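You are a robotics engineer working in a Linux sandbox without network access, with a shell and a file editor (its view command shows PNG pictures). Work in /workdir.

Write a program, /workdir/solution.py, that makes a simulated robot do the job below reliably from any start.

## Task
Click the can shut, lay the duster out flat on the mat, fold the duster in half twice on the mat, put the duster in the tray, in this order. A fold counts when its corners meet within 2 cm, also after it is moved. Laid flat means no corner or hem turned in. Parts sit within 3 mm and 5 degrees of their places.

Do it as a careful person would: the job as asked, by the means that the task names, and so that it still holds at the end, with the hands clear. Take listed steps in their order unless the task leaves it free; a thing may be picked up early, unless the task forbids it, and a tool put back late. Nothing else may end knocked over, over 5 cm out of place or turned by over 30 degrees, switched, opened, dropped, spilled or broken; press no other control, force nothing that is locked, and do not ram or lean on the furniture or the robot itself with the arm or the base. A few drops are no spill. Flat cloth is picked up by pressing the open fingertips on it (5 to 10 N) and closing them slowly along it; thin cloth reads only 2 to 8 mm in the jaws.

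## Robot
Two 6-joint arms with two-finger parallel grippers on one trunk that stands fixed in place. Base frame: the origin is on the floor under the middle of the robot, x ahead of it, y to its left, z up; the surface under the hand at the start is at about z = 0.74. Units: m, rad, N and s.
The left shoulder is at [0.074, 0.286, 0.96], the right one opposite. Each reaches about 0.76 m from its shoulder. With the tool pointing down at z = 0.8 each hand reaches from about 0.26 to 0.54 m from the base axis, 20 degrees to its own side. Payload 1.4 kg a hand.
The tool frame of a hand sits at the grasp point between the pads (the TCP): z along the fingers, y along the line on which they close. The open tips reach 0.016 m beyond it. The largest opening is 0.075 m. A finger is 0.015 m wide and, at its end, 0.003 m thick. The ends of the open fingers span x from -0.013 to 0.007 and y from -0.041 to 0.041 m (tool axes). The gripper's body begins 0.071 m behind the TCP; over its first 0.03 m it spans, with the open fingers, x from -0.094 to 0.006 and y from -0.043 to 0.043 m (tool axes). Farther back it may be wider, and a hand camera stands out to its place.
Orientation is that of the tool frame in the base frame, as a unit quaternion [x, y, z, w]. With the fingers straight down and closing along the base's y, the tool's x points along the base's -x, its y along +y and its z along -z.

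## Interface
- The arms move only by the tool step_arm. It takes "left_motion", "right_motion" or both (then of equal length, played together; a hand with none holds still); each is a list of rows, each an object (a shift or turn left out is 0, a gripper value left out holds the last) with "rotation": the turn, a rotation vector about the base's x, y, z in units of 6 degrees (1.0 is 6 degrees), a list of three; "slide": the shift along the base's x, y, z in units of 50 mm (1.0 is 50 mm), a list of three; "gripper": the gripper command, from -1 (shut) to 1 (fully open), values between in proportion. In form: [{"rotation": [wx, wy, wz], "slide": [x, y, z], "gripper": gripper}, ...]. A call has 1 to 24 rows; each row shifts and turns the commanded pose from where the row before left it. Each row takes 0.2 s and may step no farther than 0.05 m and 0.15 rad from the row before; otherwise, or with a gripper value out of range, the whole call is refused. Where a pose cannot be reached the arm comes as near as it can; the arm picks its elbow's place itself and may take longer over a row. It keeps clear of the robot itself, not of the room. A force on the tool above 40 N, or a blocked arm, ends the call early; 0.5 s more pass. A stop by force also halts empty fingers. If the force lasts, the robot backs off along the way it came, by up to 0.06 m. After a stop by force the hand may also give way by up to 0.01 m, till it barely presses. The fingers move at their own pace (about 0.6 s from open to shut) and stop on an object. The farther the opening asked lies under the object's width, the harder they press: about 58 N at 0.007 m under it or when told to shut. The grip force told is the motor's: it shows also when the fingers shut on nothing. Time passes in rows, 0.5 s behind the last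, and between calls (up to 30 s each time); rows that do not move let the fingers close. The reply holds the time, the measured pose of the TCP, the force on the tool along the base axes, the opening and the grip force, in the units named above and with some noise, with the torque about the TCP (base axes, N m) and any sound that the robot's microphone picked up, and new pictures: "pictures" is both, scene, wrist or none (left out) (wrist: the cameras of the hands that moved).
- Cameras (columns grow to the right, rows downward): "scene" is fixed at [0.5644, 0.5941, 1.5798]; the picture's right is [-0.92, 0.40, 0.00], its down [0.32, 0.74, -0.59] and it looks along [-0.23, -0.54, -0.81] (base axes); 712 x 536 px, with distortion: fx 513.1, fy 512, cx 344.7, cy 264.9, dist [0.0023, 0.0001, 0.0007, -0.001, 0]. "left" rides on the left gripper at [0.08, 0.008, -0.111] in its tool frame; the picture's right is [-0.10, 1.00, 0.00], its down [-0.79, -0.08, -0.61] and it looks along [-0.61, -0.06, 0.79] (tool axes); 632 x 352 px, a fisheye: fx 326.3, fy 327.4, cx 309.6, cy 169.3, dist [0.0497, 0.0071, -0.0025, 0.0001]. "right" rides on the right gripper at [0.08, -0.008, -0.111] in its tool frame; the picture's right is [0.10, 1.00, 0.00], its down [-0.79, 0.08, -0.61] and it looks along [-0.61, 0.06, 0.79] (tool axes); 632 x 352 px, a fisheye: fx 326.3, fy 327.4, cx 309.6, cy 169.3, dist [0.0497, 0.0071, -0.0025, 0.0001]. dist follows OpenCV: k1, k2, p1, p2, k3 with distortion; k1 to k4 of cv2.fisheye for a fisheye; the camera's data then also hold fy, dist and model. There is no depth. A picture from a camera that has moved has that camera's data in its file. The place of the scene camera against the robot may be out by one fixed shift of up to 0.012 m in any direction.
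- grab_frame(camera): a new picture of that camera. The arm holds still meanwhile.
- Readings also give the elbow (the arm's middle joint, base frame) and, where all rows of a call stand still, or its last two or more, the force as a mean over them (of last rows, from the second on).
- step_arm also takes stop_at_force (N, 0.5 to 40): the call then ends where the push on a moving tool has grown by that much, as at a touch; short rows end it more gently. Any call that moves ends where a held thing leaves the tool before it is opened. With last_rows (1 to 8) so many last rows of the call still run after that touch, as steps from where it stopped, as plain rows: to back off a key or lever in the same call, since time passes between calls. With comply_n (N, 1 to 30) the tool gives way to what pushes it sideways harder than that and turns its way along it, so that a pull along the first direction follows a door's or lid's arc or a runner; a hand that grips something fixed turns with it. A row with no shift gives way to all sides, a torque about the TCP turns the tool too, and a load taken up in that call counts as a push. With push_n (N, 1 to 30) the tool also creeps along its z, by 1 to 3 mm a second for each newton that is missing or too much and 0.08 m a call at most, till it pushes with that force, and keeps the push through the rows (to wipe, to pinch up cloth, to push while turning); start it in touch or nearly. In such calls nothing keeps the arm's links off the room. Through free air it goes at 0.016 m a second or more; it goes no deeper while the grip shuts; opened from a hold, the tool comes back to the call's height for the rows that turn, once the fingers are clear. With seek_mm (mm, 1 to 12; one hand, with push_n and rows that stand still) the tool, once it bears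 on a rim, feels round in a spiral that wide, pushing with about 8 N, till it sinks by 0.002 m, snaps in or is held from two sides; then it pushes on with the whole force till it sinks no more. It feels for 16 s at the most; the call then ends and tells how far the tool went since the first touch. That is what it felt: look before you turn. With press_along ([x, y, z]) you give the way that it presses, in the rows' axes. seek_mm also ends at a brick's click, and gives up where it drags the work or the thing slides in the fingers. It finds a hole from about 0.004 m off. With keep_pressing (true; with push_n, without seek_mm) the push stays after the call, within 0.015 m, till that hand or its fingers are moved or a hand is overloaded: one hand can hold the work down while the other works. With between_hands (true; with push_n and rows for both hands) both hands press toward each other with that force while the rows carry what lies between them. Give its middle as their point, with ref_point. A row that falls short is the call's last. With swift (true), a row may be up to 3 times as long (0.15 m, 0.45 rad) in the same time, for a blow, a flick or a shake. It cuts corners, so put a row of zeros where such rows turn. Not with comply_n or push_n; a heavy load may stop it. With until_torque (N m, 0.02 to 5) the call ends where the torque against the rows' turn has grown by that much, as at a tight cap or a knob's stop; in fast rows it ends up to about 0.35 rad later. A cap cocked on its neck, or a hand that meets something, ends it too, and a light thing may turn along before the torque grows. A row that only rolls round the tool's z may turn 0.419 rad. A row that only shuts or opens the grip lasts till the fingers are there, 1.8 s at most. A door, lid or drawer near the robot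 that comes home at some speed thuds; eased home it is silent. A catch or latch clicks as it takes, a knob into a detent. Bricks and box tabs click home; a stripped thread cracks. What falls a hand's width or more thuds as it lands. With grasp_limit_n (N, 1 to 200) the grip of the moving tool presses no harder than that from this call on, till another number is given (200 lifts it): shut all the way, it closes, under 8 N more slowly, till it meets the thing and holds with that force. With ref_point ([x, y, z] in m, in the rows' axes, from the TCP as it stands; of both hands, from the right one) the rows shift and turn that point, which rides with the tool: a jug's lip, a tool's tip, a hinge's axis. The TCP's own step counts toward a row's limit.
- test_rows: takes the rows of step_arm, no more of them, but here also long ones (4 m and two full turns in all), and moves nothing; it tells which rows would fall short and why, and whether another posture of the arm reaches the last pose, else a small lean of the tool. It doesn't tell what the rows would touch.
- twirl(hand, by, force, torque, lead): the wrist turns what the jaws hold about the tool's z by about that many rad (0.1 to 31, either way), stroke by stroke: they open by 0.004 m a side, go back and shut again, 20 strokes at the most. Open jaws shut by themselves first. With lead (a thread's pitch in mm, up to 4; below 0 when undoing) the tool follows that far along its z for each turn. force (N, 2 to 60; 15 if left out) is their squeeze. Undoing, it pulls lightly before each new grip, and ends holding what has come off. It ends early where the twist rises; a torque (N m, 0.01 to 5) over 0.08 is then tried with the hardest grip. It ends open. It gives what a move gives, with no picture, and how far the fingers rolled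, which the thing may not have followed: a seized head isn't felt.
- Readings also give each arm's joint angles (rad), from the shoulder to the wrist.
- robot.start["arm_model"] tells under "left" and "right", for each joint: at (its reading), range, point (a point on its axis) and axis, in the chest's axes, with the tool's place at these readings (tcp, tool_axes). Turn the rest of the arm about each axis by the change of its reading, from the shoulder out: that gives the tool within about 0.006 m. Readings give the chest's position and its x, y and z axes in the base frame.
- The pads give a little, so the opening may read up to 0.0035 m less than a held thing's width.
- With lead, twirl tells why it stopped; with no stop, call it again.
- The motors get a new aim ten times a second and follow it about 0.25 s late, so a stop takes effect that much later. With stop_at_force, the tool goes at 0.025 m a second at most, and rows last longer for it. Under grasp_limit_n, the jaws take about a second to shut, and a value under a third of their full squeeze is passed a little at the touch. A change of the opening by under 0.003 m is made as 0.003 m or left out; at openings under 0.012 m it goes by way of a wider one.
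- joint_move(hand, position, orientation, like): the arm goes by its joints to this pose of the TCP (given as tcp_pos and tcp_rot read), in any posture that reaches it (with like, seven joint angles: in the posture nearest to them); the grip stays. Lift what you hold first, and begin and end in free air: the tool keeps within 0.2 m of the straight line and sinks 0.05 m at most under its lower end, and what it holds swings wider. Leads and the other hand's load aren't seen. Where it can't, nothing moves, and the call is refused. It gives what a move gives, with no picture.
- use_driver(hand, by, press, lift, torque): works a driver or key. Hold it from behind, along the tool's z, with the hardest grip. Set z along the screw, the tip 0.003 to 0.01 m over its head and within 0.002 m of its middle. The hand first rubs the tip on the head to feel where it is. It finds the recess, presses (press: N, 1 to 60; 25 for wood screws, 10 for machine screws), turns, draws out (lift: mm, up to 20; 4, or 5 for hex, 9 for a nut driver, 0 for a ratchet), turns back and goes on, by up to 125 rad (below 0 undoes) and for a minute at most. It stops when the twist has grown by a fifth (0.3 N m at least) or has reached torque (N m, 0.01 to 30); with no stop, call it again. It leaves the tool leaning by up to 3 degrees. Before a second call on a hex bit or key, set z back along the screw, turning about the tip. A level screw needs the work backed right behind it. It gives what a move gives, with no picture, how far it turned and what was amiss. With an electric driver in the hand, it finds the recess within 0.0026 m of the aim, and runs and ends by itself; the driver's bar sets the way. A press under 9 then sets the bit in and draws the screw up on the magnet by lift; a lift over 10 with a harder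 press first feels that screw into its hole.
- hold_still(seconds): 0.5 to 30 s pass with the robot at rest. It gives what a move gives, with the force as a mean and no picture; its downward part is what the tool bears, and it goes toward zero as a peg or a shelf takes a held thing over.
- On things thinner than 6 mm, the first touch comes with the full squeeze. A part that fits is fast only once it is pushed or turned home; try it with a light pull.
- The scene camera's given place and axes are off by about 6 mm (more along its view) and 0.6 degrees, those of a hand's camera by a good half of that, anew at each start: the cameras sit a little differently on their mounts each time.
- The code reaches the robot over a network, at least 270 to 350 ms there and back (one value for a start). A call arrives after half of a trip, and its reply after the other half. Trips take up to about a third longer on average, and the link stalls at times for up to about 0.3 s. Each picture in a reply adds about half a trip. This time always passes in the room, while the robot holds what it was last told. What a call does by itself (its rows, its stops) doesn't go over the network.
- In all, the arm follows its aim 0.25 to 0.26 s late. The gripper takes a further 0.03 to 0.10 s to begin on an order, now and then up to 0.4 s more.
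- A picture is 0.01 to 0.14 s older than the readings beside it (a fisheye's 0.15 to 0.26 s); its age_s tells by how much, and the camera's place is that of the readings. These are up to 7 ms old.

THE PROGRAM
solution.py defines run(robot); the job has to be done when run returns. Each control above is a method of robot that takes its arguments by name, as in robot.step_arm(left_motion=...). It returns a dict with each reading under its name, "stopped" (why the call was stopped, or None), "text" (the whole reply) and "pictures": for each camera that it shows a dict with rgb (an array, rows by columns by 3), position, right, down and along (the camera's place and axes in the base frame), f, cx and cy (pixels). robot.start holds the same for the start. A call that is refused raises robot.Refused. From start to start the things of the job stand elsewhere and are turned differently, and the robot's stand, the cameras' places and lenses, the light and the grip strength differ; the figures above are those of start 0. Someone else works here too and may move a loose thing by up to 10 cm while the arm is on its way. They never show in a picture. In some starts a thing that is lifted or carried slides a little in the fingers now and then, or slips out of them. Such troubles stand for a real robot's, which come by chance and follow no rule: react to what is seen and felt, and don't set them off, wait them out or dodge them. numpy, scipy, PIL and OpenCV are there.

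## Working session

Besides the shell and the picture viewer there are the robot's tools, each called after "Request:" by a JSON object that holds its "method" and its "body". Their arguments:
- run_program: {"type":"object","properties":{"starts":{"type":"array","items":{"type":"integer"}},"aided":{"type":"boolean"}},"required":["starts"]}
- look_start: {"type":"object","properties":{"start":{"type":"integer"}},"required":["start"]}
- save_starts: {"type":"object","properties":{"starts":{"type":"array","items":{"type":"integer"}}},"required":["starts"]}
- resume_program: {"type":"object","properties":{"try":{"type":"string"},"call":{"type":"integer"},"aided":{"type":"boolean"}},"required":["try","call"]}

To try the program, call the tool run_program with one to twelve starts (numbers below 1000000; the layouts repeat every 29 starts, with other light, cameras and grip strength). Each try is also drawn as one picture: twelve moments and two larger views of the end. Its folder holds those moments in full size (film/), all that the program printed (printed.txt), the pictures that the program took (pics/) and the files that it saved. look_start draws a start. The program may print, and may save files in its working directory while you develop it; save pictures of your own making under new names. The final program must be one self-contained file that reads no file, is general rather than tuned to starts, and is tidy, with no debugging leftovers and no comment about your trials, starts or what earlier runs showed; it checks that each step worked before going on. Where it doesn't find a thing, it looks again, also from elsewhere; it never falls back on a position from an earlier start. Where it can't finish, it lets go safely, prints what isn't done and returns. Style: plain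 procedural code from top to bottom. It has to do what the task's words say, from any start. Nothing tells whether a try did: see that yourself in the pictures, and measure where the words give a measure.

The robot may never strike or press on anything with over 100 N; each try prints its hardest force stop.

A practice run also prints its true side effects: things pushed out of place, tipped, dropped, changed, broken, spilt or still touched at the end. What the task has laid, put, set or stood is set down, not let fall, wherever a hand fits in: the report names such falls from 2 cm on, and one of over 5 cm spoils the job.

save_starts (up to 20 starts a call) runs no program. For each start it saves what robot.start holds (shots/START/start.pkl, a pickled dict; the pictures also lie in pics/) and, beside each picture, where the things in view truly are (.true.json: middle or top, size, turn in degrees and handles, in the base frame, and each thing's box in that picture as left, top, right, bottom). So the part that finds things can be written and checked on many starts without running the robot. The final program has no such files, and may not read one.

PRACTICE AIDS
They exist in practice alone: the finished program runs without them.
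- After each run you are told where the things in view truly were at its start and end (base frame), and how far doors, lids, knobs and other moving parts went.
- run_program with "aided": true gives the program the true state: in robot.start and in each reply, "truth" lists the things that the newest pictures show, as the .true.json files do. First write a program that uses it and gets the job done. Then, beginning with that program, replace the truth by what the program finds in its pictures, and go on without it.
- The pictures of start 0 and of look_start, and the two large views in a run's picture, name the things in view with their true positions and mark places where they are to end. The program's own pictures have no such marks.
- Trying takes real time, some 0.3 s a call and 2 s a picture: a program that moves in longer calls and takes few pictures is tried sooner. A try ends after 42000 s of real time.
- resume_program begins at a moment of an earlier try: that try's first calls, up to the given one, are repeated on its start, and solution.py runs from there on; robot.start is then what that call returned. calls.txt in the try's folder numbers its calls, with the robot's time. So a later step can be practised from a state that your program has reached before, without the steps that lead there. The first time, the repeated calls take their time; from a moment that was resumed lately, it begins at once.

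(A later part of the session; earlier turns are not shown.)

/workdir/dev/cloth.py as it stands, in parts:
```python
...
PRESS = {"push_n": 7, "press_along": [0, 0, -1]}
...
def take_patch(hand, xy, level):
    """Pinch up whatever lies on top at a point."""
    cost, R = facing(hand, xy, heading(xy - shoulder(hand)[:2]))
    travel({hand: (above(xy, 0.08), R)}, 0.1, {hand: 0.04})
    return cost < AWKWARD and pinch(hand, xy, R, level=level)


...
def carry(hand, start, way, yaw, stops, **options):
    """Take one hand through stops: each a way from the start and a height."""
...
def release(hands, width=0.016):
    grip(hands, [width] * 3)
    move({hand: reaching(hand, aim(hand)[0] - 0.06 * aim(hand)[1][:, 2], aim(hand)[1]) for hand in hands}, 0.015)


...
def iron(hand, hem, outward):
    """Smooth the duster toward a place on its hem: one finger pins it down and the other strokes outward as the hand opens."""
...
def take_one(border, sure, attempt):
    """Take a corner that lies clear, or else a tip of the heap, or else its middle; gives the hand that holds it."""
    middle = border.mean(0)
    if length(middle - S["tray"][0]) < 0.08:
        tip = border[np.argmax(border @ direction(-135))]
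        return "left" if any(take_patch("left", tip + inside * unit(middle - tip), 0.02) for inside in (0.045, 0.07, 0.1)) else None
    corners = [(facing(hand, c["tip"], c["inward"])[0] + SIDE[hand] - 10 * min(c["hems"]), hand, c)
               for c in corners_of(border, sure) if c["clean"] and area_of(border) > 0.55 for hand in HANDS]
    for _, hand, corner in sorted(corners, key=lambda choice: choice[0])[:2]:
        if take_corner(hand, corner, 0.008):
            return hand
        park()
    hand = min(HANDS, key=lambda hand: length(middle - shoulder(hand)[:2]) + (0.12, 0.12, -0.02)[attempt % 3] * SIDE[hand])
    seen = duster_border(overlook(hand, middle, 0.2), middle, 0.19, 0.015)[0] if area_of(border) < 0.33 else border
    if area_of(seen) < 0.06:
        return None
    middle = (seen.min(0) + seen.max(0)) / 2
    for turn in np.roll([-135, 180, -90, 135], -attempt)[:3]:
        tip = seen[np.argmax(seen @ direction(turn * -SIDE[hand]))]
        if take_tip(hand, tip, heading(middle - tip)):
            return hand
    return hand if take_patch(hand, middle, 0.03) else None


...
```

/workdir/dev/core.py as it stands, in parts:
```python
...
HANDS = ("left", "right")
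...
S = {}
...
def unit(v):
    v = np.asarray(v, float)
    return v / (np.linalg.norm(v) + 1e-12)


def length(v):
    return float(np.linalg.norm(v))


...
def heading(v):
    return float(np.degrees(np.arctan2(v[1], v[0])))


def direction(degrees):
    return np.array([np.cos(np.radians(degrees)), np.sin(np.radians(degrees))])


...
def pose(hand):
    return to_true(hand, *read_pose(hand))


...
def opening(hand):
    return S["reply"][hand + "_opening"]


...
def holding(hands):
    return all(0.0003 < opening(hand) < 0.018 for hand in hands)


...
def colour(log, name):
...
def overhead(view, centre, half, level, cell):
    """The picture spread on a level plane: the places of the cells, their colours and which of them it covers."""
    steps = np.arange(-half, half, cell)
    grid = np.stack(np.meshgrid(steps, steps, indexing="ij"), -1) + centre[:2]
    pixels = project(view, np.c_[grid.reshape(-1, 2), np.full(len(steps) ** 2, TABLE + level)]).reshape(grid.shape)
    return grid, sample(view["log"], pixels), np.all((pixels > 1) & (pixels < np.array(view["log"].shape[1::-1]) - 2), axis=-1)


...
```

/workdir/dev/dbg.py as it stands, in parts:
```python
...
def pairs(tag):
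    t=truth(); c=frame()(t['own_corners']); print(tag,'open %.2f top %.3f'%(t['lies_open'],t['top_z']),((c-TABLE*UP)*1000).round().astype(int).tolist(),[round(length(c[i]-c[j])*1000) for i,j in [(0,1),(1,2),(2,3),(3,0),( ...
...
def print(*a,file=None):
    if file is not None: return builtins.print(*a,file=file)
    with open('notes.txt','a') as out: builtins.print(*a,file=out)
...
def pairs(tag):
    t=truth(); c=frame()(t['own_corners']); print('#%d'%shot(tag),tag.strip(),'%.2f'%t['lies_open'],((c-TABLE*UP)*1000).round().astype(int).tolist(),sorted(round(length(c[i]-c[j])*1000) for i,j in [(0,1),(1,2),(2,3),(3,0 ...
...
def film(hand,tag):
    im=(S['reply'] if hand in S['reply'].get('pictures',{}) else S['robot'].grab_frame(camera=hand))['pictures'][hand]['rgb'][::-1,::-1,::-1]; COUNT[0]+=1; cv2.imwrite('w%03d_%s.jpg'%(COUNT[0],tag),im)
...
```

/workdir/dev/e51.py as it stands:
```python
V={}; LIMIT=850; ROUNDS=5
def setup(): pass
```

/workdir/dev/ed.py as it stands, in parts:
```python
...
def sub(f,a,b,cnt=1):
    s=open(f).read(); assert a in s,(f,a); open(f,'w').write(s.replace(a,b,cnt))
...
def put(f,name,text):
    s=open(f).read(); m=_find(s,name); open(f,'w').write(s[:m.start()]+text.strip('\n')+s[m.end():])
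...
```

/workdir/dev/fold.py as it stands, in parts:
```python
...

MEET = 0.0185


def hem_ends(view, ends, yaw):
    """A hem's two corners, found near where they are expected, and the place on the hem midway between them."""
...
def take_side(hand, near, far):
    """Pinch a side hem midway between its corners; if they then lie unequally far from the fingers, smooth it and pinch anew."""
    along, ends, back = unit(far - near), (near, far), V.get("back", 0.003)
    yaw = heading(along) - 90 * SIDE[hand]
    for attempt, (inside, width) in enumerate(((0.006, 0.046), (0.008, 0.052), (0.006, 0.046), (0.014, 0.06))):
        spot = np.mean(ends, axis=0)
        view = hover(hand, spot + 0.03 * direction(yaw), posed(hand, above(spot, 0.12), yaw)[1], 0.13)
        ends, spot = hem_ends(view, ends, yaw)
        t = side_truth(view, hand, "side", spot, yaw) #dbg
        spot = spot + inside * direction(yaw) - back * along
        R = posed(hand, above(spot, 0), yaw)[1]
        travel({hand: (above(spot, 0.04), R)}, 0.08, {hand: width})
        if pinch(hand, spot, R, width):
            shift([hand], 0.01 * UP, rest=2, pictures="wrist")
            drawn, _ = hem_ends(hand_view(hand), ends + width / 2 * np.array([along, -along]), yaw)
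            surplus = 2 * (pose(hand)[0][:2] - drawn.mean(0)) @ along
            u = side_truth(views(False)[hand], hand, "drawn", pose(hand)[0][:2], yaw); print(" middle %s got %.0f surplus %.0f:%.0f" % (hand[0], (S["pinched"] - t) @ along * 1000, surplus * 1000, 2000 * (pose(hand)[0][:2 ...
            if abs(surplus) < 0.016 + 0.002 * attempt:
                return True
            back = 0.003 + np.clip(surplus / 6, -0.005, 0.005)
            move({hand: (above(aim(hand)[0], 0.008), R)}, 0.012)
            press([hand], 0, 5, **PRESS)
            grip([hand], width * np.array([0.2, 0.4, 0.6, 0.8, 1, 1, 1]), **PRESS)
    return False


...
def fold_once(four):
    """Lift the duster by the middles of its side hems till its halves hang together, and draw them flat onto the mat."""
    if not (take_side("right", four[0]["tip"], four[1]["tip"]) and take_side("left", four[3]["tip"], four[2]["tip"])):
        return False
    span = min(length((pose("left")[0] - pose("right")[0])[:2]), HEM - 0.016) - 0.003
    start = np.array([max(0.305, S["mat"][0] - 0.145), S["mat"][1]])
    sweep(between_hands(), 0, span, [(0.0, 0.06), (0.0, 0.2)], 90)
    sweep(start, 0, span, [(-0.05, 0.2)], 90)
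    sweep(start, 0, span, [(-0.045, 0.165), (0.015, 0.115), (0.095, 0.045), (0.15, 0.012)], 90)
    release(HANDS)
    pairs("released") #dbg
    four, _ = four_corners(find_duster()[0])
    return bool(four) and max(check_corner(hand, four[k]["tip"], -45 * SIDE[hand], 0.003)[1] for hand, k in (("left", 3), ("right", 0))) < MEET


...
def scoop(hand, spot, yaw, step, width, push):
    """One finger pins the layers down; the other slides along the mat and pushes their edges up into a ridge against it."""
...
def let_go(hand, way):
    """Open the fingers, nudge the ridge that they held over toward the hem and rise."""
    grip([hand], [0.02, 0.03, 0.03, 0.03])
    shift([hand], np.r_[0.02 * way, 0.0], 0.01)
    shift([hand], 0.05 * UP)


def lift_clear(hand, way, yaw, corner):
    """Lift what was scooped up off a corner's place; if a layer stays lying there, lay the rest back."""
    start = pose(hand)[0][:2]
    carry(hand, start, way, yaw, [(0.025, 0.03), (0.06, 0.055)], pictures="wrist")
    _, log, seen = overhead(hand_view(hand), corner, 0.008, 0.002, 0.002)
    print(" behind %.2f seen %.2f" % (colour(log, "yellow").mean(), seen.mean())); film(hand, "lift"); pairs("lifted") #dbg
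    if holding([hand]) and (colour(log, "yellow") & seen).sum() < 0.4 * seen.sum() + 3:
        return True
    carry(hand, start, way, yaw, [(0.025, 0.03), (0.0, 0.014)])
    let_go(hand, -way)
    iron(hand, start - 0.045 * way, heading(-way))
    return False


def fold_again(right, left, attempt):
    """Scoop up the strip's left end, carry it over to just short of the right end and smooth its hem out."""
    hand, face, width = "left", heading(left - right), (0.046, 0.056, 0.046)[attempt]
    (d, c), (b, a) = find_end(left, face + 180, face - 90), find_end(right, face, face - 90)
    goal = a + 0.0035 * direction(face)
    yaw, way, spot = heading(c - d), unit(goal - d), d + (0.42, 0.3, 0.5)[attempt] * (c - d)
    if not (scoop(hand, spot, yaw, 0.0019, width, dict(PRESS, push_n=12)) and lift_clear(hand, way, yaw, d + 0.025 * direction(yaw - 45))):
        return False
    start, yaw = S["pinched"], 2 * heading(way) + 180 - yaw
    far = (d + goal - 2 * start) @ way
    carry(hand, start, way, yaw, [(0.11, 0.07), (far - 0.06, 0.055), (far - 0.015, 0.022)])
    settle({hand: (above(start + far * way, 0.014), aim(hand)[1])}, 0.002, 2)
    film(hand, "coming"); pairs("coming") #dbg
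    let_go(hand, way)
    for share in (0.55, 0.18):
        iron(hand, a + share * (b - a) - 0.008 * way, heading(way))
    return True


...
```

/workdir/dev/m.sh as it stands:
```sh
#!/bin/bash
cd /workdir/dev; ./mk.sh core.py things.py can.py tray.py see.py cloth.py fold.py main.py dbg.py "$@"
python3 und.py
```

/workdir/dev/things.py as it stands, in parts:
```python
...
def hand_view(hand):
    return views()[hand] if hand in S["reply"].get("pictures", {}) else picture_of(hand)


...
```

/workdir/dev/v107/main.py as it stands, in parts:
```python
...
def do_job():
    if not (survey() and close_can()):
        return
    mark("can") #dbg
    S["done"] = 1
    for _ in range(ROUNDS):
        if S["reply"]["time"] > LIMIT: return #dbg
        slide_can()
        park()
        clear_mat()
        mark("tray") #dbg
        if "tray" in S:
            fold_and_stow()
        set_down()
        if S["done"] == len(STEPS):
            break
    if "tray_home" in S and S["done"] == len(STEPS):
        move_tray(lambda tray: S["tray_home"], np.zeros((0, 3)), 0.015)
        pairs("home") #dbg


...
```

```bash
cd /workdir/dev; sed -n 330,629p core.py
```

```text
    """Unit rays through pixels, in the camera's own axes."""
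    f, centre, dist = lens(cam)
    m = (np.asarray(pixels, float).reshape(-1, 2) - centre) / f
    if cam.get("model") == "fisheye":
        bent = angle = np.linalg.norm(m, axis=1) + 1e-9
        for _ in range(6):
            angle = bent / np.polyval(np.r_[dist[3::-1], 1], angle ** 2)
        return np.c_[m * (np.sin(angle) / bent)[:, None], np.cos(angle)]
    d = np.c_[cv2.undistortPoints(m[:, None], np.eye(3), dist)[:, 0], np.ones(len(m))] if len(m) else np.zeros((0, 3))
    return d / np.linalg.norm(d, axis=1, keepdims=True)


def pixels_of(cam, d):
    """Pixels of directions given in the camera's own axes."""
    f, centre, dist = lens(cam)
    if cam.get("model") == "fisheye":
        r = np.hypot(d[:, 0], d[:, 1]) + 1e-12
        angle = np.minimum(np.arctan2(r, d[:, 2]), 1.6)
        return d[:, :2] * (angle * np.polyval(np.r_[dist[3::-1], 1], angle ** 2) / r)[:, None] * f + centre
    x, y = np.clip(d[:, :2] / np.maximum(d[:, 2:], 1e-3), -2, 2).T
    r2 = x * x + y * y
    k = 1 + dist[0] * r2 + dist[1] * r2 ** 2 + dist[4] * r2 ** 3
    return np.c_[x * k + 2 * dist[2] * x * y + dist[3] * (r2 + 2 * x * x),
                 y * k + 2 * dist[3] * x * y + dist[2] * (r2 + 2 * y * y)] * f + centre


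def camera_pose(view, e=None):
    """The camera's true place and axes."""
    if e is None:
        e = view["basis"] @ S["error"][view["name"]]
    E = rot(e[:3])
    return view["pivot"] + e[3:] + E @ (view["position"] - view["pivot"]), E @ view["axes"]


def project(view, points):
    place, axes = camera_pose(view)
    return pixels_of(view, (np.asarray(points, float).reshape(-1, 3) - place) @ axes)


def on_plane(view, pixels, level=0.0):
    """Where pixels lie on a level plane at this height over the table."""
    place, axes = camera_pose(view)
    d = rays(view, pixels) @ axes.T
    return place[:2] + d[:, :2] * ((TABLE + level - place[2]) / np.minimum(d[:, 2], -0.02))[:, None]


def sample(image, pixels):
    q = np.asarray(pixels, np.float32)
    flat = q.reshape(len(q), -1, 2)
    return cv2.remap(image, flat, None, cv2.INTER_LINEAR, borderMode=cv2.BORDER_REPLICATE).reshape(q.shape[:-1] + image.shape[2:])


def make_view(name, reply, picture):
    """A picture with what is needed to place it, in white-balanced log colours."""
    view = dict(picture, name=name, position=np.array(picture["position"], float))
    u, _, vt = np.linalg.svd(np.array([picture["right"], picture["down"], picture["along"]], float).T)
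    view["axes"] = u @ vt
    if name == "scene":
        view["pivot"], view["basis"] = view["position"], np.diag([0.01] * 3 + [0.01] * 3)
    else:
        view["pivot"], view["tool"] = read_pose(name, reply)
        view["basis"], view["opening"] = error_basis(name, view["pivot"], view["tool"]), reply[name + "_opening"]
    x = cv2.GaussianBlur(picture["rgb"].astype(np.float32), (0, 0), 0.8) + 4
    top = x.max(2)
    pale = (x.min(2) > 0.75 * top) & (top > np.percentile(top, 60)) & (top < 250)
    if name not in S["white"] and pale.sum() > 2000:
        S["white"][name] = np.median(x[pale], axis=0)
    white = S["white"].get(name, np.ones(3, np.float32))
    view["log"] = np.log(x * (white.mean() / white)).astype(np.float32)
    return view


def colour(log, name):
    r, g, b = log.transpose(2, 0, 1)
    if name == "green":
        return (g - r > 0.3) & (g - b > 0.08)
    if name == "greenish":
        return (g - r > 0.08) & (g - b > 0.06)
    if name == "wax":
        return (r - b > 0.2) & (r - g > -0.05) & (r - g < 0.6) & (g - b > 0.12)
    if name == "blue":
        return (b - r > 0.55) & (b - g > 0.35)
    return (r - b > 0.33) & ((r - g > 0.03) | (r > 5.45)) & (r - g < 0.6) & (g - b > 0.17)


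def overhead(view, centre, half, level, cell):
    """The picture spread on a level plane: the places of the cells, their colours and which of them it covers."""
    steps = np.arange(-half, half, cell)
    grid = np.stack(np.meshgrid(steps, steps, indexing="ij"), -1) + centre[:2]
    pixels = project(view, np.c_[grid.reshape(-1, 2), np.full(len(steps) ** 2, TABLE + level)]).reshape(grid.shape)
    return grid, sample(view["log"], pixels), np.all((pixels > 1) & (pixels < np.array(view["log"].shape[1::-1]) - 2), axis=-1)


def blobs(mask, smallest):
    """The connected parts of a mask, largest first."""
    count, labels, stats, _ = cv2.connectedComponentsWithStats(mask.astype(np.uint8))
    return [labels == i for i in np.argsort(-stats[1:, 4]) + 1 if stats[i, 4] >= smallest]


def tidy(mask, size=3):
    return cv2.morphologyEx(mask.astype(np.uint8), cv2.MORPH_OPEN, np.ones((size, size), np.uint8)) > 0


def outline(mask):
    """Border pixels of a mask, and the outward direction at each."""
    contours, _ = cv2.findContours(mask.astype(np.uint8), cv2.RETR_LIST, cv2.CHAIN_APPROX_NONE)
    if not contours:
        return np.zeros((0, 2)), np.zeros((0, 2))
    p = np.vstack(contours)[:, 0]
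    soft = cv2.GaussianBlur(mask.astype(np.float32), (0, 0), 2.5)
    n = -np.c_[cv2.Sobel(soft, -1, 1, 0)[p[:, 1], p[:, 0]], cv2.Sobel(soft, -1, 0, 1)[p[:, 1], p[:, 0]]]
    inside = (p.min(1) > 5) & (p[:, 0] < mask.shape[1] - 6) & (p[:, 1] < mask.shape[0] - 6)
    return p[inside].astype(float), (n / (np.linalg.norm(n, axis=1, keepdims=True) + 1e-9))[inside]


def table_border(view, mask):
    """Exact pixels of a dark mask's border where the pale table lies behind it."""
    p, n = outline(mask)
    if not len(p):
        return p
    t = np.arange(-3, 5.1, 0.5)
    r, g, b = sample(view["log"], p[:, None] + n[:, None] * t[:, None]).transpose(2, 0, 1)
    good = (np.abs(r - g)[:, -1] < 0.1) & (np.abs(b - g)[:, -1] < 0.12) & (r[:, -1] - r[:, 0] > 0.7)
    v = np.exp(r)
    share = np.clip((v[:, -1:] - v) / (v[:, -1:] - v[:, :1] + 1e-6), 0, 1)
    return (p + n * (t[0] - 0.25 + 0.5 * share.sum(1))[:, None])[good]


# ---------------------------------------------------------------- calibration on the mat's edges

def mat_corners(mat=None):
    x, y, turn, a, b = S["mat"] if mat is None else mat
    return np.array([[a, b], [-a, b], [-a, -b], [a, -b]]) @ rot([0, 0, turn])[:2, :2].T + [x, y]


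def mat_pixels(view):
    parts = blobs(tidy(colour(view["log"], "green"), 5), 600)
    if not parts:
        return np.zeros((0, 2))
    return table_border(view, np.any([m for m in parts if m.sum() > 0.2 * parts[0].sum()], axis=0))


def edge_misfit(view, x, sides=None):
    """Pixel distances from the seen mat edge to the model; x is the camera's error, then the mat."""
    place, axes = camera_pose(view, x[:6])
    d = view["edge"] @ axes.T
    a = np.c_[mat_corners(x[6:]), np.full(4, TABLE)] - place
    b = np.roll(a, -1, axis=0)
    n = np.cross(a, b)
    n /= np.linalg.norm(n, axis=1, keepdims=True)
    off = d @ n.T
    if sides is None:
        a, b = (v / np.linalg.norm(v, axis=1, keepdims=True) for v in (a, b))
        beyond = np.maximum(0, np.maximum(-d @ np.cross(n, a).T, -d @ np.cross(b, n).T))
        sides = np.argmin(np.hypot(off, beyond), axis=1)
    return off[np.arange(len(d)), sides] * view["f"], sides


def calibrate(scales=(3.0, 1.5)):
    """Fit the mat, the scene camera and both arms' errors to all mat edges seen so far."""
    spans = {"scene": slice(5, 11), "left": slice(11, 11 + ERROR_TERMS), "right": slice(11 + ERROR_TERMS, None)}
    for scale in scales:
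        x = np.r_[S["mat"], S["error"]["scene"], S["error"]["left"], S["error"]["right"]]
        prior = np.r_[np.full(5, 1 / 0.03 ** 2), np.ones(len(x) - 5)]
        H, g = np.diag(prior), prior * (x - np.r_[S["mat_seen"], np.zeros(len(x) - 5)])
        for view in S["edges"]:
            local = np.r_[view["basis"] @ S["error"][view["name"]], S["mat"]]
            r, sides = edge_misfit(view, local)
            J = np.array([edge_misfit(view, local + 1e-5 * e, sides)[0] - r for e in np.eye(11)]).T / 1e-5
            A = np.zeros((len(r), len(x)))
            A[:, :5], A[:, spans[view["name"]]] = J[:, 6:], J[:, :6] @ view["basis"]
            w = (2.0 if view["name"] == "scene" else 0.25) / (1 + (r / scale) ** 2)
            H, g = H + A.T @ (A * w[:, None]), g + A.T @ (w * r)
        x -= np.linalg.solve(H, g)
        S["mat"] = x[:5]
        S["error"] = {name: x[span] for name, span in spans.items()}


def remember_edges(view):
    edge = mat_pixels(view)
    if len(edge) >= 40:
        edge = edge[np.linspace(0, len(edge) - 1, 200 if view["name"] == "scene" else 48).astype(int)]
        S["edges"].append(dict({k: view[k] for k in ("name", "position", "axes", "pivot", "basis", "f")}, edge=rays(view, edge)))


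def views(learn=True):
    """The pictures of the last reply; the mat's edges in them refine the calibration."""
    found = {name: make_view(name, S["reply"], picture) for name, picture in S["reply"].get("pictures", {}).items()}
    if learn:
        for name in HANDS:
            if name in found:
                remember_edges(found[name])
        calibrate()
    return found


def parked(hand, swing=0.0):
    """The hand's pose at rest, swung outward round the shoulder by so many degrees."""
    Z = rot([0, 0, np.radians(swing * SIDE[hand])])
    return shoulder(hand) + Z @ [0.16, 0.11 * SIDE[hand], 0.01], Z @ tool(20 * SIDE[hand])


def in_sight(hand, swing):
    """How many points of a parked arm stand between the scene camera and the work."""
    eye = np.array(S["robot"].start["pictures"]["scene"]["position"])
    sights = np.vstack([hand_points(*parked(hand, swing), OPEN), arm_chain(hand, *parked(hand, swing))[0][2:]]) - eye
    shadows = eye[:2] + sights[:, :2] * (TABLE - eye[2]) / np.minimum(sights[:, 2:], -0.01)
    return np.all(np.abs(shadows - [0.42, 0.1]) < [0.24, 0.4], axis=1).sum()


def picture_of(name):
    return make_view(name, S["reply"], S["robot"].grab_frame(camera=name)["pictures"][name])


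def look():
    """A new scene picture; a parked arm that would hide the work swings aside for it."""
    arcs = {}
    for hand in HANDS:
        swing = min(range(0, 106, 15), key=lambda swing: in_sight(hand, swing) + swing / 8)
        if swing and length(aim(hand)[0] - parked(hand)[0]) < 0.05:
            arcs[hand] = [parked(hand, angle) for angle in range(0, swing + 1, 5)]
    if arcs:
        play({hand: arc + [None] * 2 for hand, arc in arcs.items()})
    view = picture_of("scene")
    if arcs:
        play({hand: arc[::-1] for hand, arc in arcs.items()})
    return view


def find_fingertips(hand, shots):
    """How far the fingertips lie from where the hand's camera expects them."""
    view = shots[0]
    bright = np.max([2.5 * np.exp(v["log"].max(2)) - 1.5 * np.exp(v["log"].min(2)) for v in shots], axis=0)

    def expected(offset):
        tips = view["pivot"] + (offset + [[0.0065, -0.0388, 0.0135], [0.0065, 0.0388, 0.0135]]) @ view["tool"].T
        return pixels_of(view, (tips - view["position"]) @ view["axes"])

    seen = []
    for u, v in np.round(expected(np.zeros(3))).astype(int):
        patch = cv2.resize(bright[v - 30:v + 45, u - 30:u + 30], None, fx=4, fy=4, interpolation=cv2.INTER_LINEAR)
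        dark = blobs(patch < 0.6 * np.percentile(patch, 5) + 0.4 * np.percentile(patch, 50), 1000)
        if not dark or dark[0][0].any():
            return np.zeros(3)
        rows, columns = np.nonzero(dark[0])
        seen.append([u - 30.4 + columns[rows < rows.min() + 8].mean() / 4, v - 30.4 + rows.min() / 4])
    fit = least_squares(lambda d: np.r_[(expected(d) - seen).ravel(), d / 0.008], np.zeros(3))
    return fit.x if length(fit.x) < 0.015 else np.zeros(3)


def begin(robot):
    S.clear()
    S.update(robot=robot, done=0, reply=robot.start, edges=[], white={}, heard="", aim={}, sent={}, lead={}, pressed={},
             tip={hand: np.zeros(3) for hand in HANDS},
             error={"scene": np.zeros(6), "left": np.zeros(ERROR_TERMS), "right": np.zeros(ERROR_TERMS)})
    for hand in HANDS:
        restart(hand)


def find_mat(view):
    if len(mat_pixels(view)) < 200:
        return False
    points = on_plane(view, outline(blobs(tidy(colour(view["log"], "green"), 7), 1)[0])[0])
    centre, size, turn = cv2.minAreaRect(points.astype(np.float32))
    if abs(wrap(turn, 180)) > 45:
        size = size[::-1]
    S["mat"] = S["mat_seen"] = np.r_[centre, np.radians(wrap(turn, 90)), np.array(size) / 2]
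    remember_edges(view)
    calibrate((30, 10, 3))
    return True


def park(hands=HANDS):
    """Bring the open hands out of the scene camera's way; an arm that is stuck draws back a little first."""
    for _ in range(3):
        if travel({hand: parked(hand) for hand in hands}, widths={hand: OPEN for hand in hands}):
            break
        for hand in hands:
            p, R = pose(hand)
            move({hand: reaching(hand, p + 0.04 * unit(above(shoulder(hand) + [0.25, 0, 0], 0.25) - p), R)})


def survey():
    """Find the mat, then view it with both hands to learn where the arms truly are."""
    park()
    if not find_mat(look()):
        return False
    x, y = S["mat"][:2]
    shots = {hand: [] for hand in HANDS}
    plan = [((-0.20, 0.20, 0.22), 35, 0), ((-0.02, 0.20, 0.13), 75, 10), ((-0.17, 0.13, 0.11), 5, 15), ((-0.10, 0.17, 0.20), 45, 25)]
    for (dx, dy, level), yaw, pitch in plan:
        move({hand: posed(hand, above((max(x + dx, 0.23), y + dy * SIDE[hand]), level), -yaw * SIDE[hand], pitch) for hand in HANDS},
             0.048, rest=2, pictures="wrist")
        for hand, view in views(False).items():
            shots[hand].append(view)
            remember_edges(view)
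    calibrate((40, 20, 10, 5, 3, 1.5, 1.5))
    for hand in HANDS:
        S["tip"][hand] = find_fingertips(hand, shots[hand])
    return True
```

```bash
cd /workdir/dev; cat ed.py rel.py fl.py n.sh; python3 rel.py 112
```

```text
import re
def sub(f,a,b,cnt=1):
    s=open(f).read(); assert a in s,(f,a); open(f,'w').write(s.replace(a,b,cnt))
def _find(s,name):
    m=re.search(r'^def %s\(.*?(?=\n\n\n(?:def |# ---)|\n*\Z)'%name,s,re.S|re.M); assert m,name; return m
def put(f,name,text):
    s=open(f).read(); m=_find(s,name); open(f,'w').write(s[:m.start()]+text.strip('\n')+s[m.end():])
def cut(f,name):
    s=open(f).read(); m=_find(s,name); open(f,'w').write(s[:m.start()-3]+s[m.end():]); return m.group(0)
def after(f,name,text):
    s=open(f).read(); m=_find(s,name); open(f,'w').write(s[:m.end()]+'\n\n\n'+text.strip('\n')+s[m.end():])
import sys,glob,re,numpy as np
# rel.py RUN [starts]: corner offsets per stage, compact; order LR UR UL LL
for r in ['/workdir/runs/%s_start%s'%(sys.argv[1],s) for s in sys.argv[2:]] or sorted(glob.glob('/workdir/runs/%s_*'%sys.argv[1]),key=lambda r:int(r.split('start')[1])):
    out=[]
    for l in open(r+'/notes.txt'):
        m=re.match(r'#(\d+) (\w+) ([\d.]+) (\[\[.*\]\])',l); l=l.rstrip()
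        if m and m.group(2) not in ('truly','lifted','coming','released'):
            c=np.array(eval(m.group(4))); f=lambda v:'%d,%d,%d'%tuple(v); t=m.group(2)
            if t=='oncer': out.append('R '+f(c[1]-c[0]))
            elif t=='oncel': out.append('L '+f(c[2]-c[3]))
            else:
                d=c[:,None]-c[None]; out.append('%s %d/%d'%(t[:5],np.linalg.norm(d[...,:2],axis=2).max(),np.linalg.norm(d,axis=2).max())+(' ('+' '.join(f(v) for v in c[1:]-c[0])+')' if t not in ('scooped','raised','rim','down','home') else ''))
        elif l.startswith(' gap'): out[-1]+=re.sub(r' \(.*\)| e0$','',l).replace('gap ','g')
        elif l.startswith(' scoop'): out.append('o'+l.split()[-1])
        elif l.startswith(' middle'): out.append('m%s%s/%s'%(l.split()[1],l.split()[3],l.split()[5]))
        elif l.startswith(' behind') and float(l.split()[1])>0.3: out.append('BEHIND')
        elif l.startswith('== flat'): out.append('\n  '+l[3:].replace('True ',''))
        elif re.match('strip|square',l): out.append(l[:2]+str([round(float(x)*1000) for x in re.search(r'\[(.*?)\]',l).group(1).split()]).replace(' ',''))
        elif re.match(r'Not|The |{',l): out.append(l[:90] if l[0]=='{' else l[:15])
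    print('---',r.split('start')[1],'|'.join(out))
import sys,glob,re
# fl.py RUN [starts]: course of laying flat
for r in ['/workdir/runs/%s_start%s'%(sys.argv[1],s) for s in sys.argv[2:]] or sorted(glob.glob('/workdir/runs/%s_*'%sys.argv[1]),key=lambda r:int(r.split('start')[1])):
    out=[]
    for l in open(r+'/notes.txt'):
        m=re.match(r'#(\d+) truly t=(\d+) ([\d.]+)',l)
        if m: out.append('#%s@%s %s%s'%(m.group(1),m.group(2),m.group(3)[1:],'/'+seen[1:4] if float(m.group(3))>0.8 else ''))
        elif l.startswith('flat?'): seen=l.split()[1]
        elif l.startswith(' side'): out.append(l.split()[1])
        elif ' hang ' in l: out.append('h%d'%min(map(int,re.findall(r'\d+',l.split(' z ')[1]))))
        elif l.startswith(' regrip'): out.append('rg')
        elif l.startswith(' crept'): out.append('c')
        elif ' wedge ' in l: out.append('w')
        elif l.startswith(' pinch') and l.split()[-1] in ('0.0','0.1'): out.append('x')
        elif l.startswith('== flat'): out.append('FLAT' if 'True' in l else 'NO')
        elif l.startswith('== can'): out.append('can'+l.split('t=')[1].strip())
    print('---',r.split('start')[1],' '.join(out))
#!/bin/bash
# n.sh RUN include-regex [starts]
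r=$1; p=$2; shift; shift
for d in $( [ $# -gt 0 ] && for s in "$@"; do echo /workdir/runs/${r}_start$s; done || ls -dv /workdir/runs/${r}_*); do echo "--- ${d##*start}"; grep -E "$p" $d/notes.txt | sed -e 's/array//g; s/np.float64//g; s/, / /g; s/  */ /g; s/\[ /[/g; s/[()]//g' | tr '\n' '|'; echo; done
--- 34 
  flat t=549|mr-4/-3|ml3/4|L -11,7,4 g3|R -6,4,16 g14|st[287,130,293,138]|o4.3|sq[148,162]|twice 28/28 (-6,5,17 5,2,7 21,13,13) g40 e309|twice 22/25 (-6,5,17 5,2,5 15,12,16) g40 e298|
  flat False t=1038|Not done: lay t
--- 60 
  flat t=298|mr0/3|ml1/3|L -7,0,2 g3|R -3,4,5 g8|st[304,130,284,141]|o4.0|sq[151,172]|twice 13/14 (-4,3,1 3,-8,8 7,1,8) g13|sq[151,171]|sq[150,167]|twice 13/14 (-4,3,1 3,-8,8 7,1,9) g13|sq[150,167]|o2.5|scoop 12/14|rim 16/18|sq[162,155]|trayl 14/17 (0,-1,2 12,-8,9 5,0,10) g17|home 14/16|The job is done
--- 62 
  flat t=348|mr0/3|ml4/6|L -38,5,5 g1|R -32,5,8 g7|st[279,144,293,146]|o2.9|sq[163,152]|twice 33/34 (-33,7,7 -19,-1,9 -7,12,23) g30 e141|twice 34/34 (-34,6,5 -20,-1,8 -18,11,19) g21|
  flat False t=862|Not done: lay t
--- 64 
  flat t=604|mr2/3|ml0/3|L -10,3,-8 g10|R -17,0,0 g4|st[305,146,298,134]|o4.1|sq[156,156]|twice 22/27 (-17,3,0 -18,-3,15 -15,17,15) g22|twice 25/27 (-18,4,0 -22,-4,12 -21,14,12) g18|sq[158,157]|o4.3|scoop 23/27|rim 27/29|sq[160,154]|trayl 29/31 (-13,-6,0 -15,-11,12 -29,1,11) g17|home 29/31|The job is done
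--- 65 
  flat t=354|mr-1/3|ml-0/2|L -4,1,5 g3|R -11,4,3 g4|st[297,140,295,141]|o2.9|sq[159,152]|twice 90/90 (-11,4,6 -11,-9,10 39,66,6) g40 e515|twice 29/29 (-11,3,4 -10,-10,6 -21,17,12) g40 e334|
  flat t=777|mr3/4|ml-1/4|L -4,-6,1 g4|R -8,4,0 g3|st[293,138,295,144]|o6.5|sq[150,151]|twice 12/18 (-7,2,0 -12,1,14 -7,2,13) g6|sq[150,152]|o3.5|scoop 9/16|rim 3/16|sq[154,144]|trayl 6/17 (-3,2,1 -4,5,15 -2,3,17) g3|home 6/16|The job is done
--- 66 
  flat t=347|mr-0/3|ml2/6|L -7,4,1 g2|R -3,6,6 g6|st[303,147,302,148]|o4.0|sq[157,151]|twice 14/15 (-2,4,2 -4,-10,7 -2,0,11) g10|sq[158,151]|o3.0|scoop 13/13|rim 14/18|sq[150,155]|trayl 12/17 (0,-1,3 6,-11,12 -1,-1,12) g11|home 12/17|The job is done
--- 68 
  flat t=332|mr-1/0|ml-1/-2|L -10,1,8 g1|R -9,2,2 g4|st[300,140,295,141]|o4.0|sq[170,150]|twice 16/17 (-8,3,2 -4,-3,7 4,11,12) g17|sq[170,151]|o4.0|scoop 13/17|rim 17/17|sq[153,152]|trayl 17/17 (-6,-1,3 -1,-5,8 -1,12,10) g15|home 18/18|The job is done
--- 70 
  flat t=287|mr-1/4|ml0/2|L -4,0,0 g3|R -7,2,6 g3|st[297,139,293,137]|o4.1|sq[157,153]|twice 13/19 (-7,2,6 -7,3,15 -5,13,13) g14|sq[157,153]|o4.1|scoop 13/19|rim 10/17|sq[150,155]|trayl 11/17 (-1,-4,7 1,-6,16 -4,4,15) g10|home 11/17|The job is done
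--- 72 
  flat False t=996|Not done: lay t
--- 75 
  flat t=285|mr1/2|ml1/3|L -23,18,5 g1|R -8,2,5 g2|st[293,139,287,138]|st[291,139,286,138]|o5.9|sq[152,155]|twice 30/31 (-8,2,1 -5,-9,6 12,16,16) g20 e92|twice 24/25 (-8,2,2 -4,-9,7 7,13,14) g19 e179|
  flat t=775|mr4/5|ml-5/-2|L -4,-4,13 g1|R -17,4,15 g6|st[290,150,293,140]|o7.0|sq[149,153]|twice 17/20 (-17,2,4 -16,1,5 -13,8,14) g14|sq[150,153]|o4.8|scoop 18/21|rim 18/20|sq[160,147]|trayl 19/21 (-9,2,7 -14,2,4 -17,9,10) g12|home 22/24|The job is done
--- 84 
  flat t=601|mr-0/3|ml-0/6|L -12,-2,0 g4|R -11,0,-1 g2|st[297,150,303,154]|o7.0|sq[164,160]|twice 15/17 (-11,1,0 -6,-1,10 3,7,9) g21|twice 15/18 (-11,0,0 -7,-1,10 2,8,10) g23|
  flat False t=1151|Not done: lay t
--- 102 
  flat t=517|mr-1/5|ml1/2|L -4,12,6 g2|R -32,18,5 g36|
  flat False t=1154|Not done: lay t
```

```bash
cd /workdir/dev; cat > gs.py <<'E'
import sys,glob,re,numpy as np
rows=[]
for r in sorted(glob.glob('/workdir/runs/*_start*')):
    n=int(r.split('/')[-1][:3])
    if n<int(sys.argv[1]): continue
    try: L=open(r+'/notes.txt').read().split('\n')
    except: continue
    for l,k in zip(L,L[1:]):
        m=re.match(r'#(\d+) (twicer|trayl) ([\d.]+) (\[\[.*\]\])',l)
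        if m and k.startswith(' gap'):
            c=np.array(eval(m.group(4))); d=c[:,None]-c[None]; adj=np.linalg.norm(c-np.roll(c,1,0),axis=1).max()
            rows.append((m.group(2),int(k.split()[1]),np.linalg.norm(d[...,:2],axis=2).max(),np.linalg.norm(d,axis=2).max(),adj,r))
for t in ('twicer','trayl'):
    print(t)
    for lo,hi in ((0,8),(9,11),(12,13),(14,15),(16,18),(19,22),(23,39),(40,99)):
        print(' g%d-%d:'%(lo,hi),' '.join('%d/%d'%(x[2],x[3]) for x in sorted(rows,key=lambda x:x[3]) if x[0]==t and lo<=x[1]<=hi))
E
python3 gs.py 95; ls /workdir/runs | cut -c1-3 | uniq -c | tail -22 | tr '\n' ' '
```

```text
twicer
 g0-8: 8/9 7/11 12/12 10/12 9/13 13/13 9/13 15/15 15/15 12/15 6/16 8/16 12/18
 g9-11: 14/15 12/16 17/21
 g12-13: 11/13 13/14 13/14 21/26
 g14-15: 13/17 13/19 17/20 16/22 22/22 10/23
 g16-18: 16/17 15/25 25/27
 g19-22: 15/17 24/25 22/27 30/31 34/34
 g23-39: 15/18 30/30 32/32 33/34
 g40-99: 22/25 28/28 29/29 85/85 90/90 96/96 97/97
trayl
 g0-8: 7/11 7/12 10/12 6/15 6/17 18/18
 g9-11: 13/13 13/16 11/17 12/17 18/18 17/19 14/19 11/23
 g12-13: 15/16 16/17 19/21 8/24
 g14-15: 11/15 17/17 25/27 23/30
 g16-18: 14/17 13/17 22/27 29/31
 g19-22: 18/27 29/29
 g23-39: 
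 g40-99: 
      1 092       1 093       1 094       1 095       1 096       1 097       1 098       1 099      12 100      12 101       1 102       1 103       1 104       1 105       1 106      12 107       1 108       1 109      12 112       1 113       1 114       1 115 
```

```bash
cd /workdir/dev; cat > /tmp/p.py <<'E'
exec(open('ed.py').read())
sub('fold.py','V.get("back", 0.003)','0.003')
sub('fold.py','((0.006, 0.046), (0.008, 0.052), (0.006, 0.046), (0.014, 0.06))','((0.006, 0.046), (0.008, 0.046), (0.006, 0.048), (0.014, 0.056))')
sub('fold.py','if abs(surplus) < 0.016 + 0.002 * attempt:','if abs(surplus + 0.004) < 0.011 + 0.003 * attempt:')
sub('fold.py','np.clip(surplus / 6, -0.005, 0.005)','np.clip(surplus / 8, -0.004, 0.004)')
put('fold.py','lift_clear','''
def lift_clear(hand, way, yaw, corner, thickness):
    """Lift what was scooped up off a corner's place; if it is too thin for all layers, or one stays lying there, lay it back."""
    start = pose(hand)[0][:2]
    if opening(hand) > thickness:
        carry(hand, start, way, yaw, [(0.025, 0.03), (0.06, 0.055)], pictures="wrist")
        _, log, seen = overhead(hand_view(hand), corner, 0.008, 0.002, 0.002)
        print(" behind %.2f seen %.2f" % (colour(log, "yellow").mean(), seen.mean())); film(hand, "lift"); pairs("lifted") #dbg
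        if holding([hand]) and (colour(log, "yellow") & seen).sum() < 0.4 * seen.sum() + 3:
            return True
        carry(hand, start, way, yaw, [(0.025, 0.03)])
    carry(hand, start, way, yaw, [(0.0, 0.014)])
    let_go(hand, -way)
    iron(hand, start - 0.045 * way, heading(-way))
    return False
''')
sub('fold.py','''    if not (scoop(hand, spot, yaw, 0.0019, width, dict(PRESS, push_n=12)) and lift_clear(hand, way, yaw, d + 0.025 * direction(yaw - 45))):''',
'''    if not (scoop(hand, spot, yaw, 0.0019, width, dict(PRESS, push_n=12))
            and lift_clear(hand, way, yaw, d + 0.025 * direction(yaw - 45), (0.0034, 0.0034, 0.0)[attempt])):''')
sub('cloth.py','''    middle = border.mean(0)
    if length(middle - S["tray"][0]) < 0.08:
        tip = border[np.argmax(border @ direction(-135))]
        return "left" if any(take_patch("left", tip + inside * unit(middle - tip), 0.02) for inside in (0.045, 0.07, 0.1)) else None
''','''    middle = border.mean(0)
    in_tray = length(middle - S["tray"][0]) < 0.08
    if S.pop("folded", False) or in_tray:
        hand, tip = "left" if in_tray else "right", border[np.argmax(border @ direction(-135))]
        return hand if any(take_patch(hand, tip + inside * direction(45), 0.02) for inside in (0.045, 0.07, 0.1)) else None
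''')
sub('cloth.py','"""Take a corner that lies clear, or else a tip of the heap, or else its middle; gives the hand that holds it."""','"""Take the top layer of a folded duster, else a corner that lies clear, a tip of the heap or its middle; gives the hand."""')
sub('fold.py','''    release(HANDS)
    pairs("released") #dbg
''','''    release(HANDS)
    S["folded"] = True
    pairs("released") #dbg
''')
sub('fold.py','MEET = 0.0185\n\n\n','')
s=open('fold.py').read().replace('MEET','S["meet"]'); open('fold.py','w').write(s)
sub('main.py','''    for _ in range(ROUNDS):
''','''    for attempt in range(8):
        S["meet"] = min(0.0155 + 0.001 * attempt, 0.0185)
''')
E
python3 /tmp/p.py; echo 'V={}; LIMIT=1500
def setup(): pass' > e51.py; ./m.sh e51.py; head -8 fold.py
```

```text
dups ['play', 'fold_once', 'report', 'pairs']
shadow cloth in layer_gap
undefined run {'refusal'}


# ---------------------------------------------------------------- folding

def hem_ends(view, ends, yaw):
    """A hem's two corners, found near where they are expected, and the place on the hem midway between them."""
    middle = np.mean(ends, axis=0)
    parts = duster_borders(view, middle, 0.19)
```

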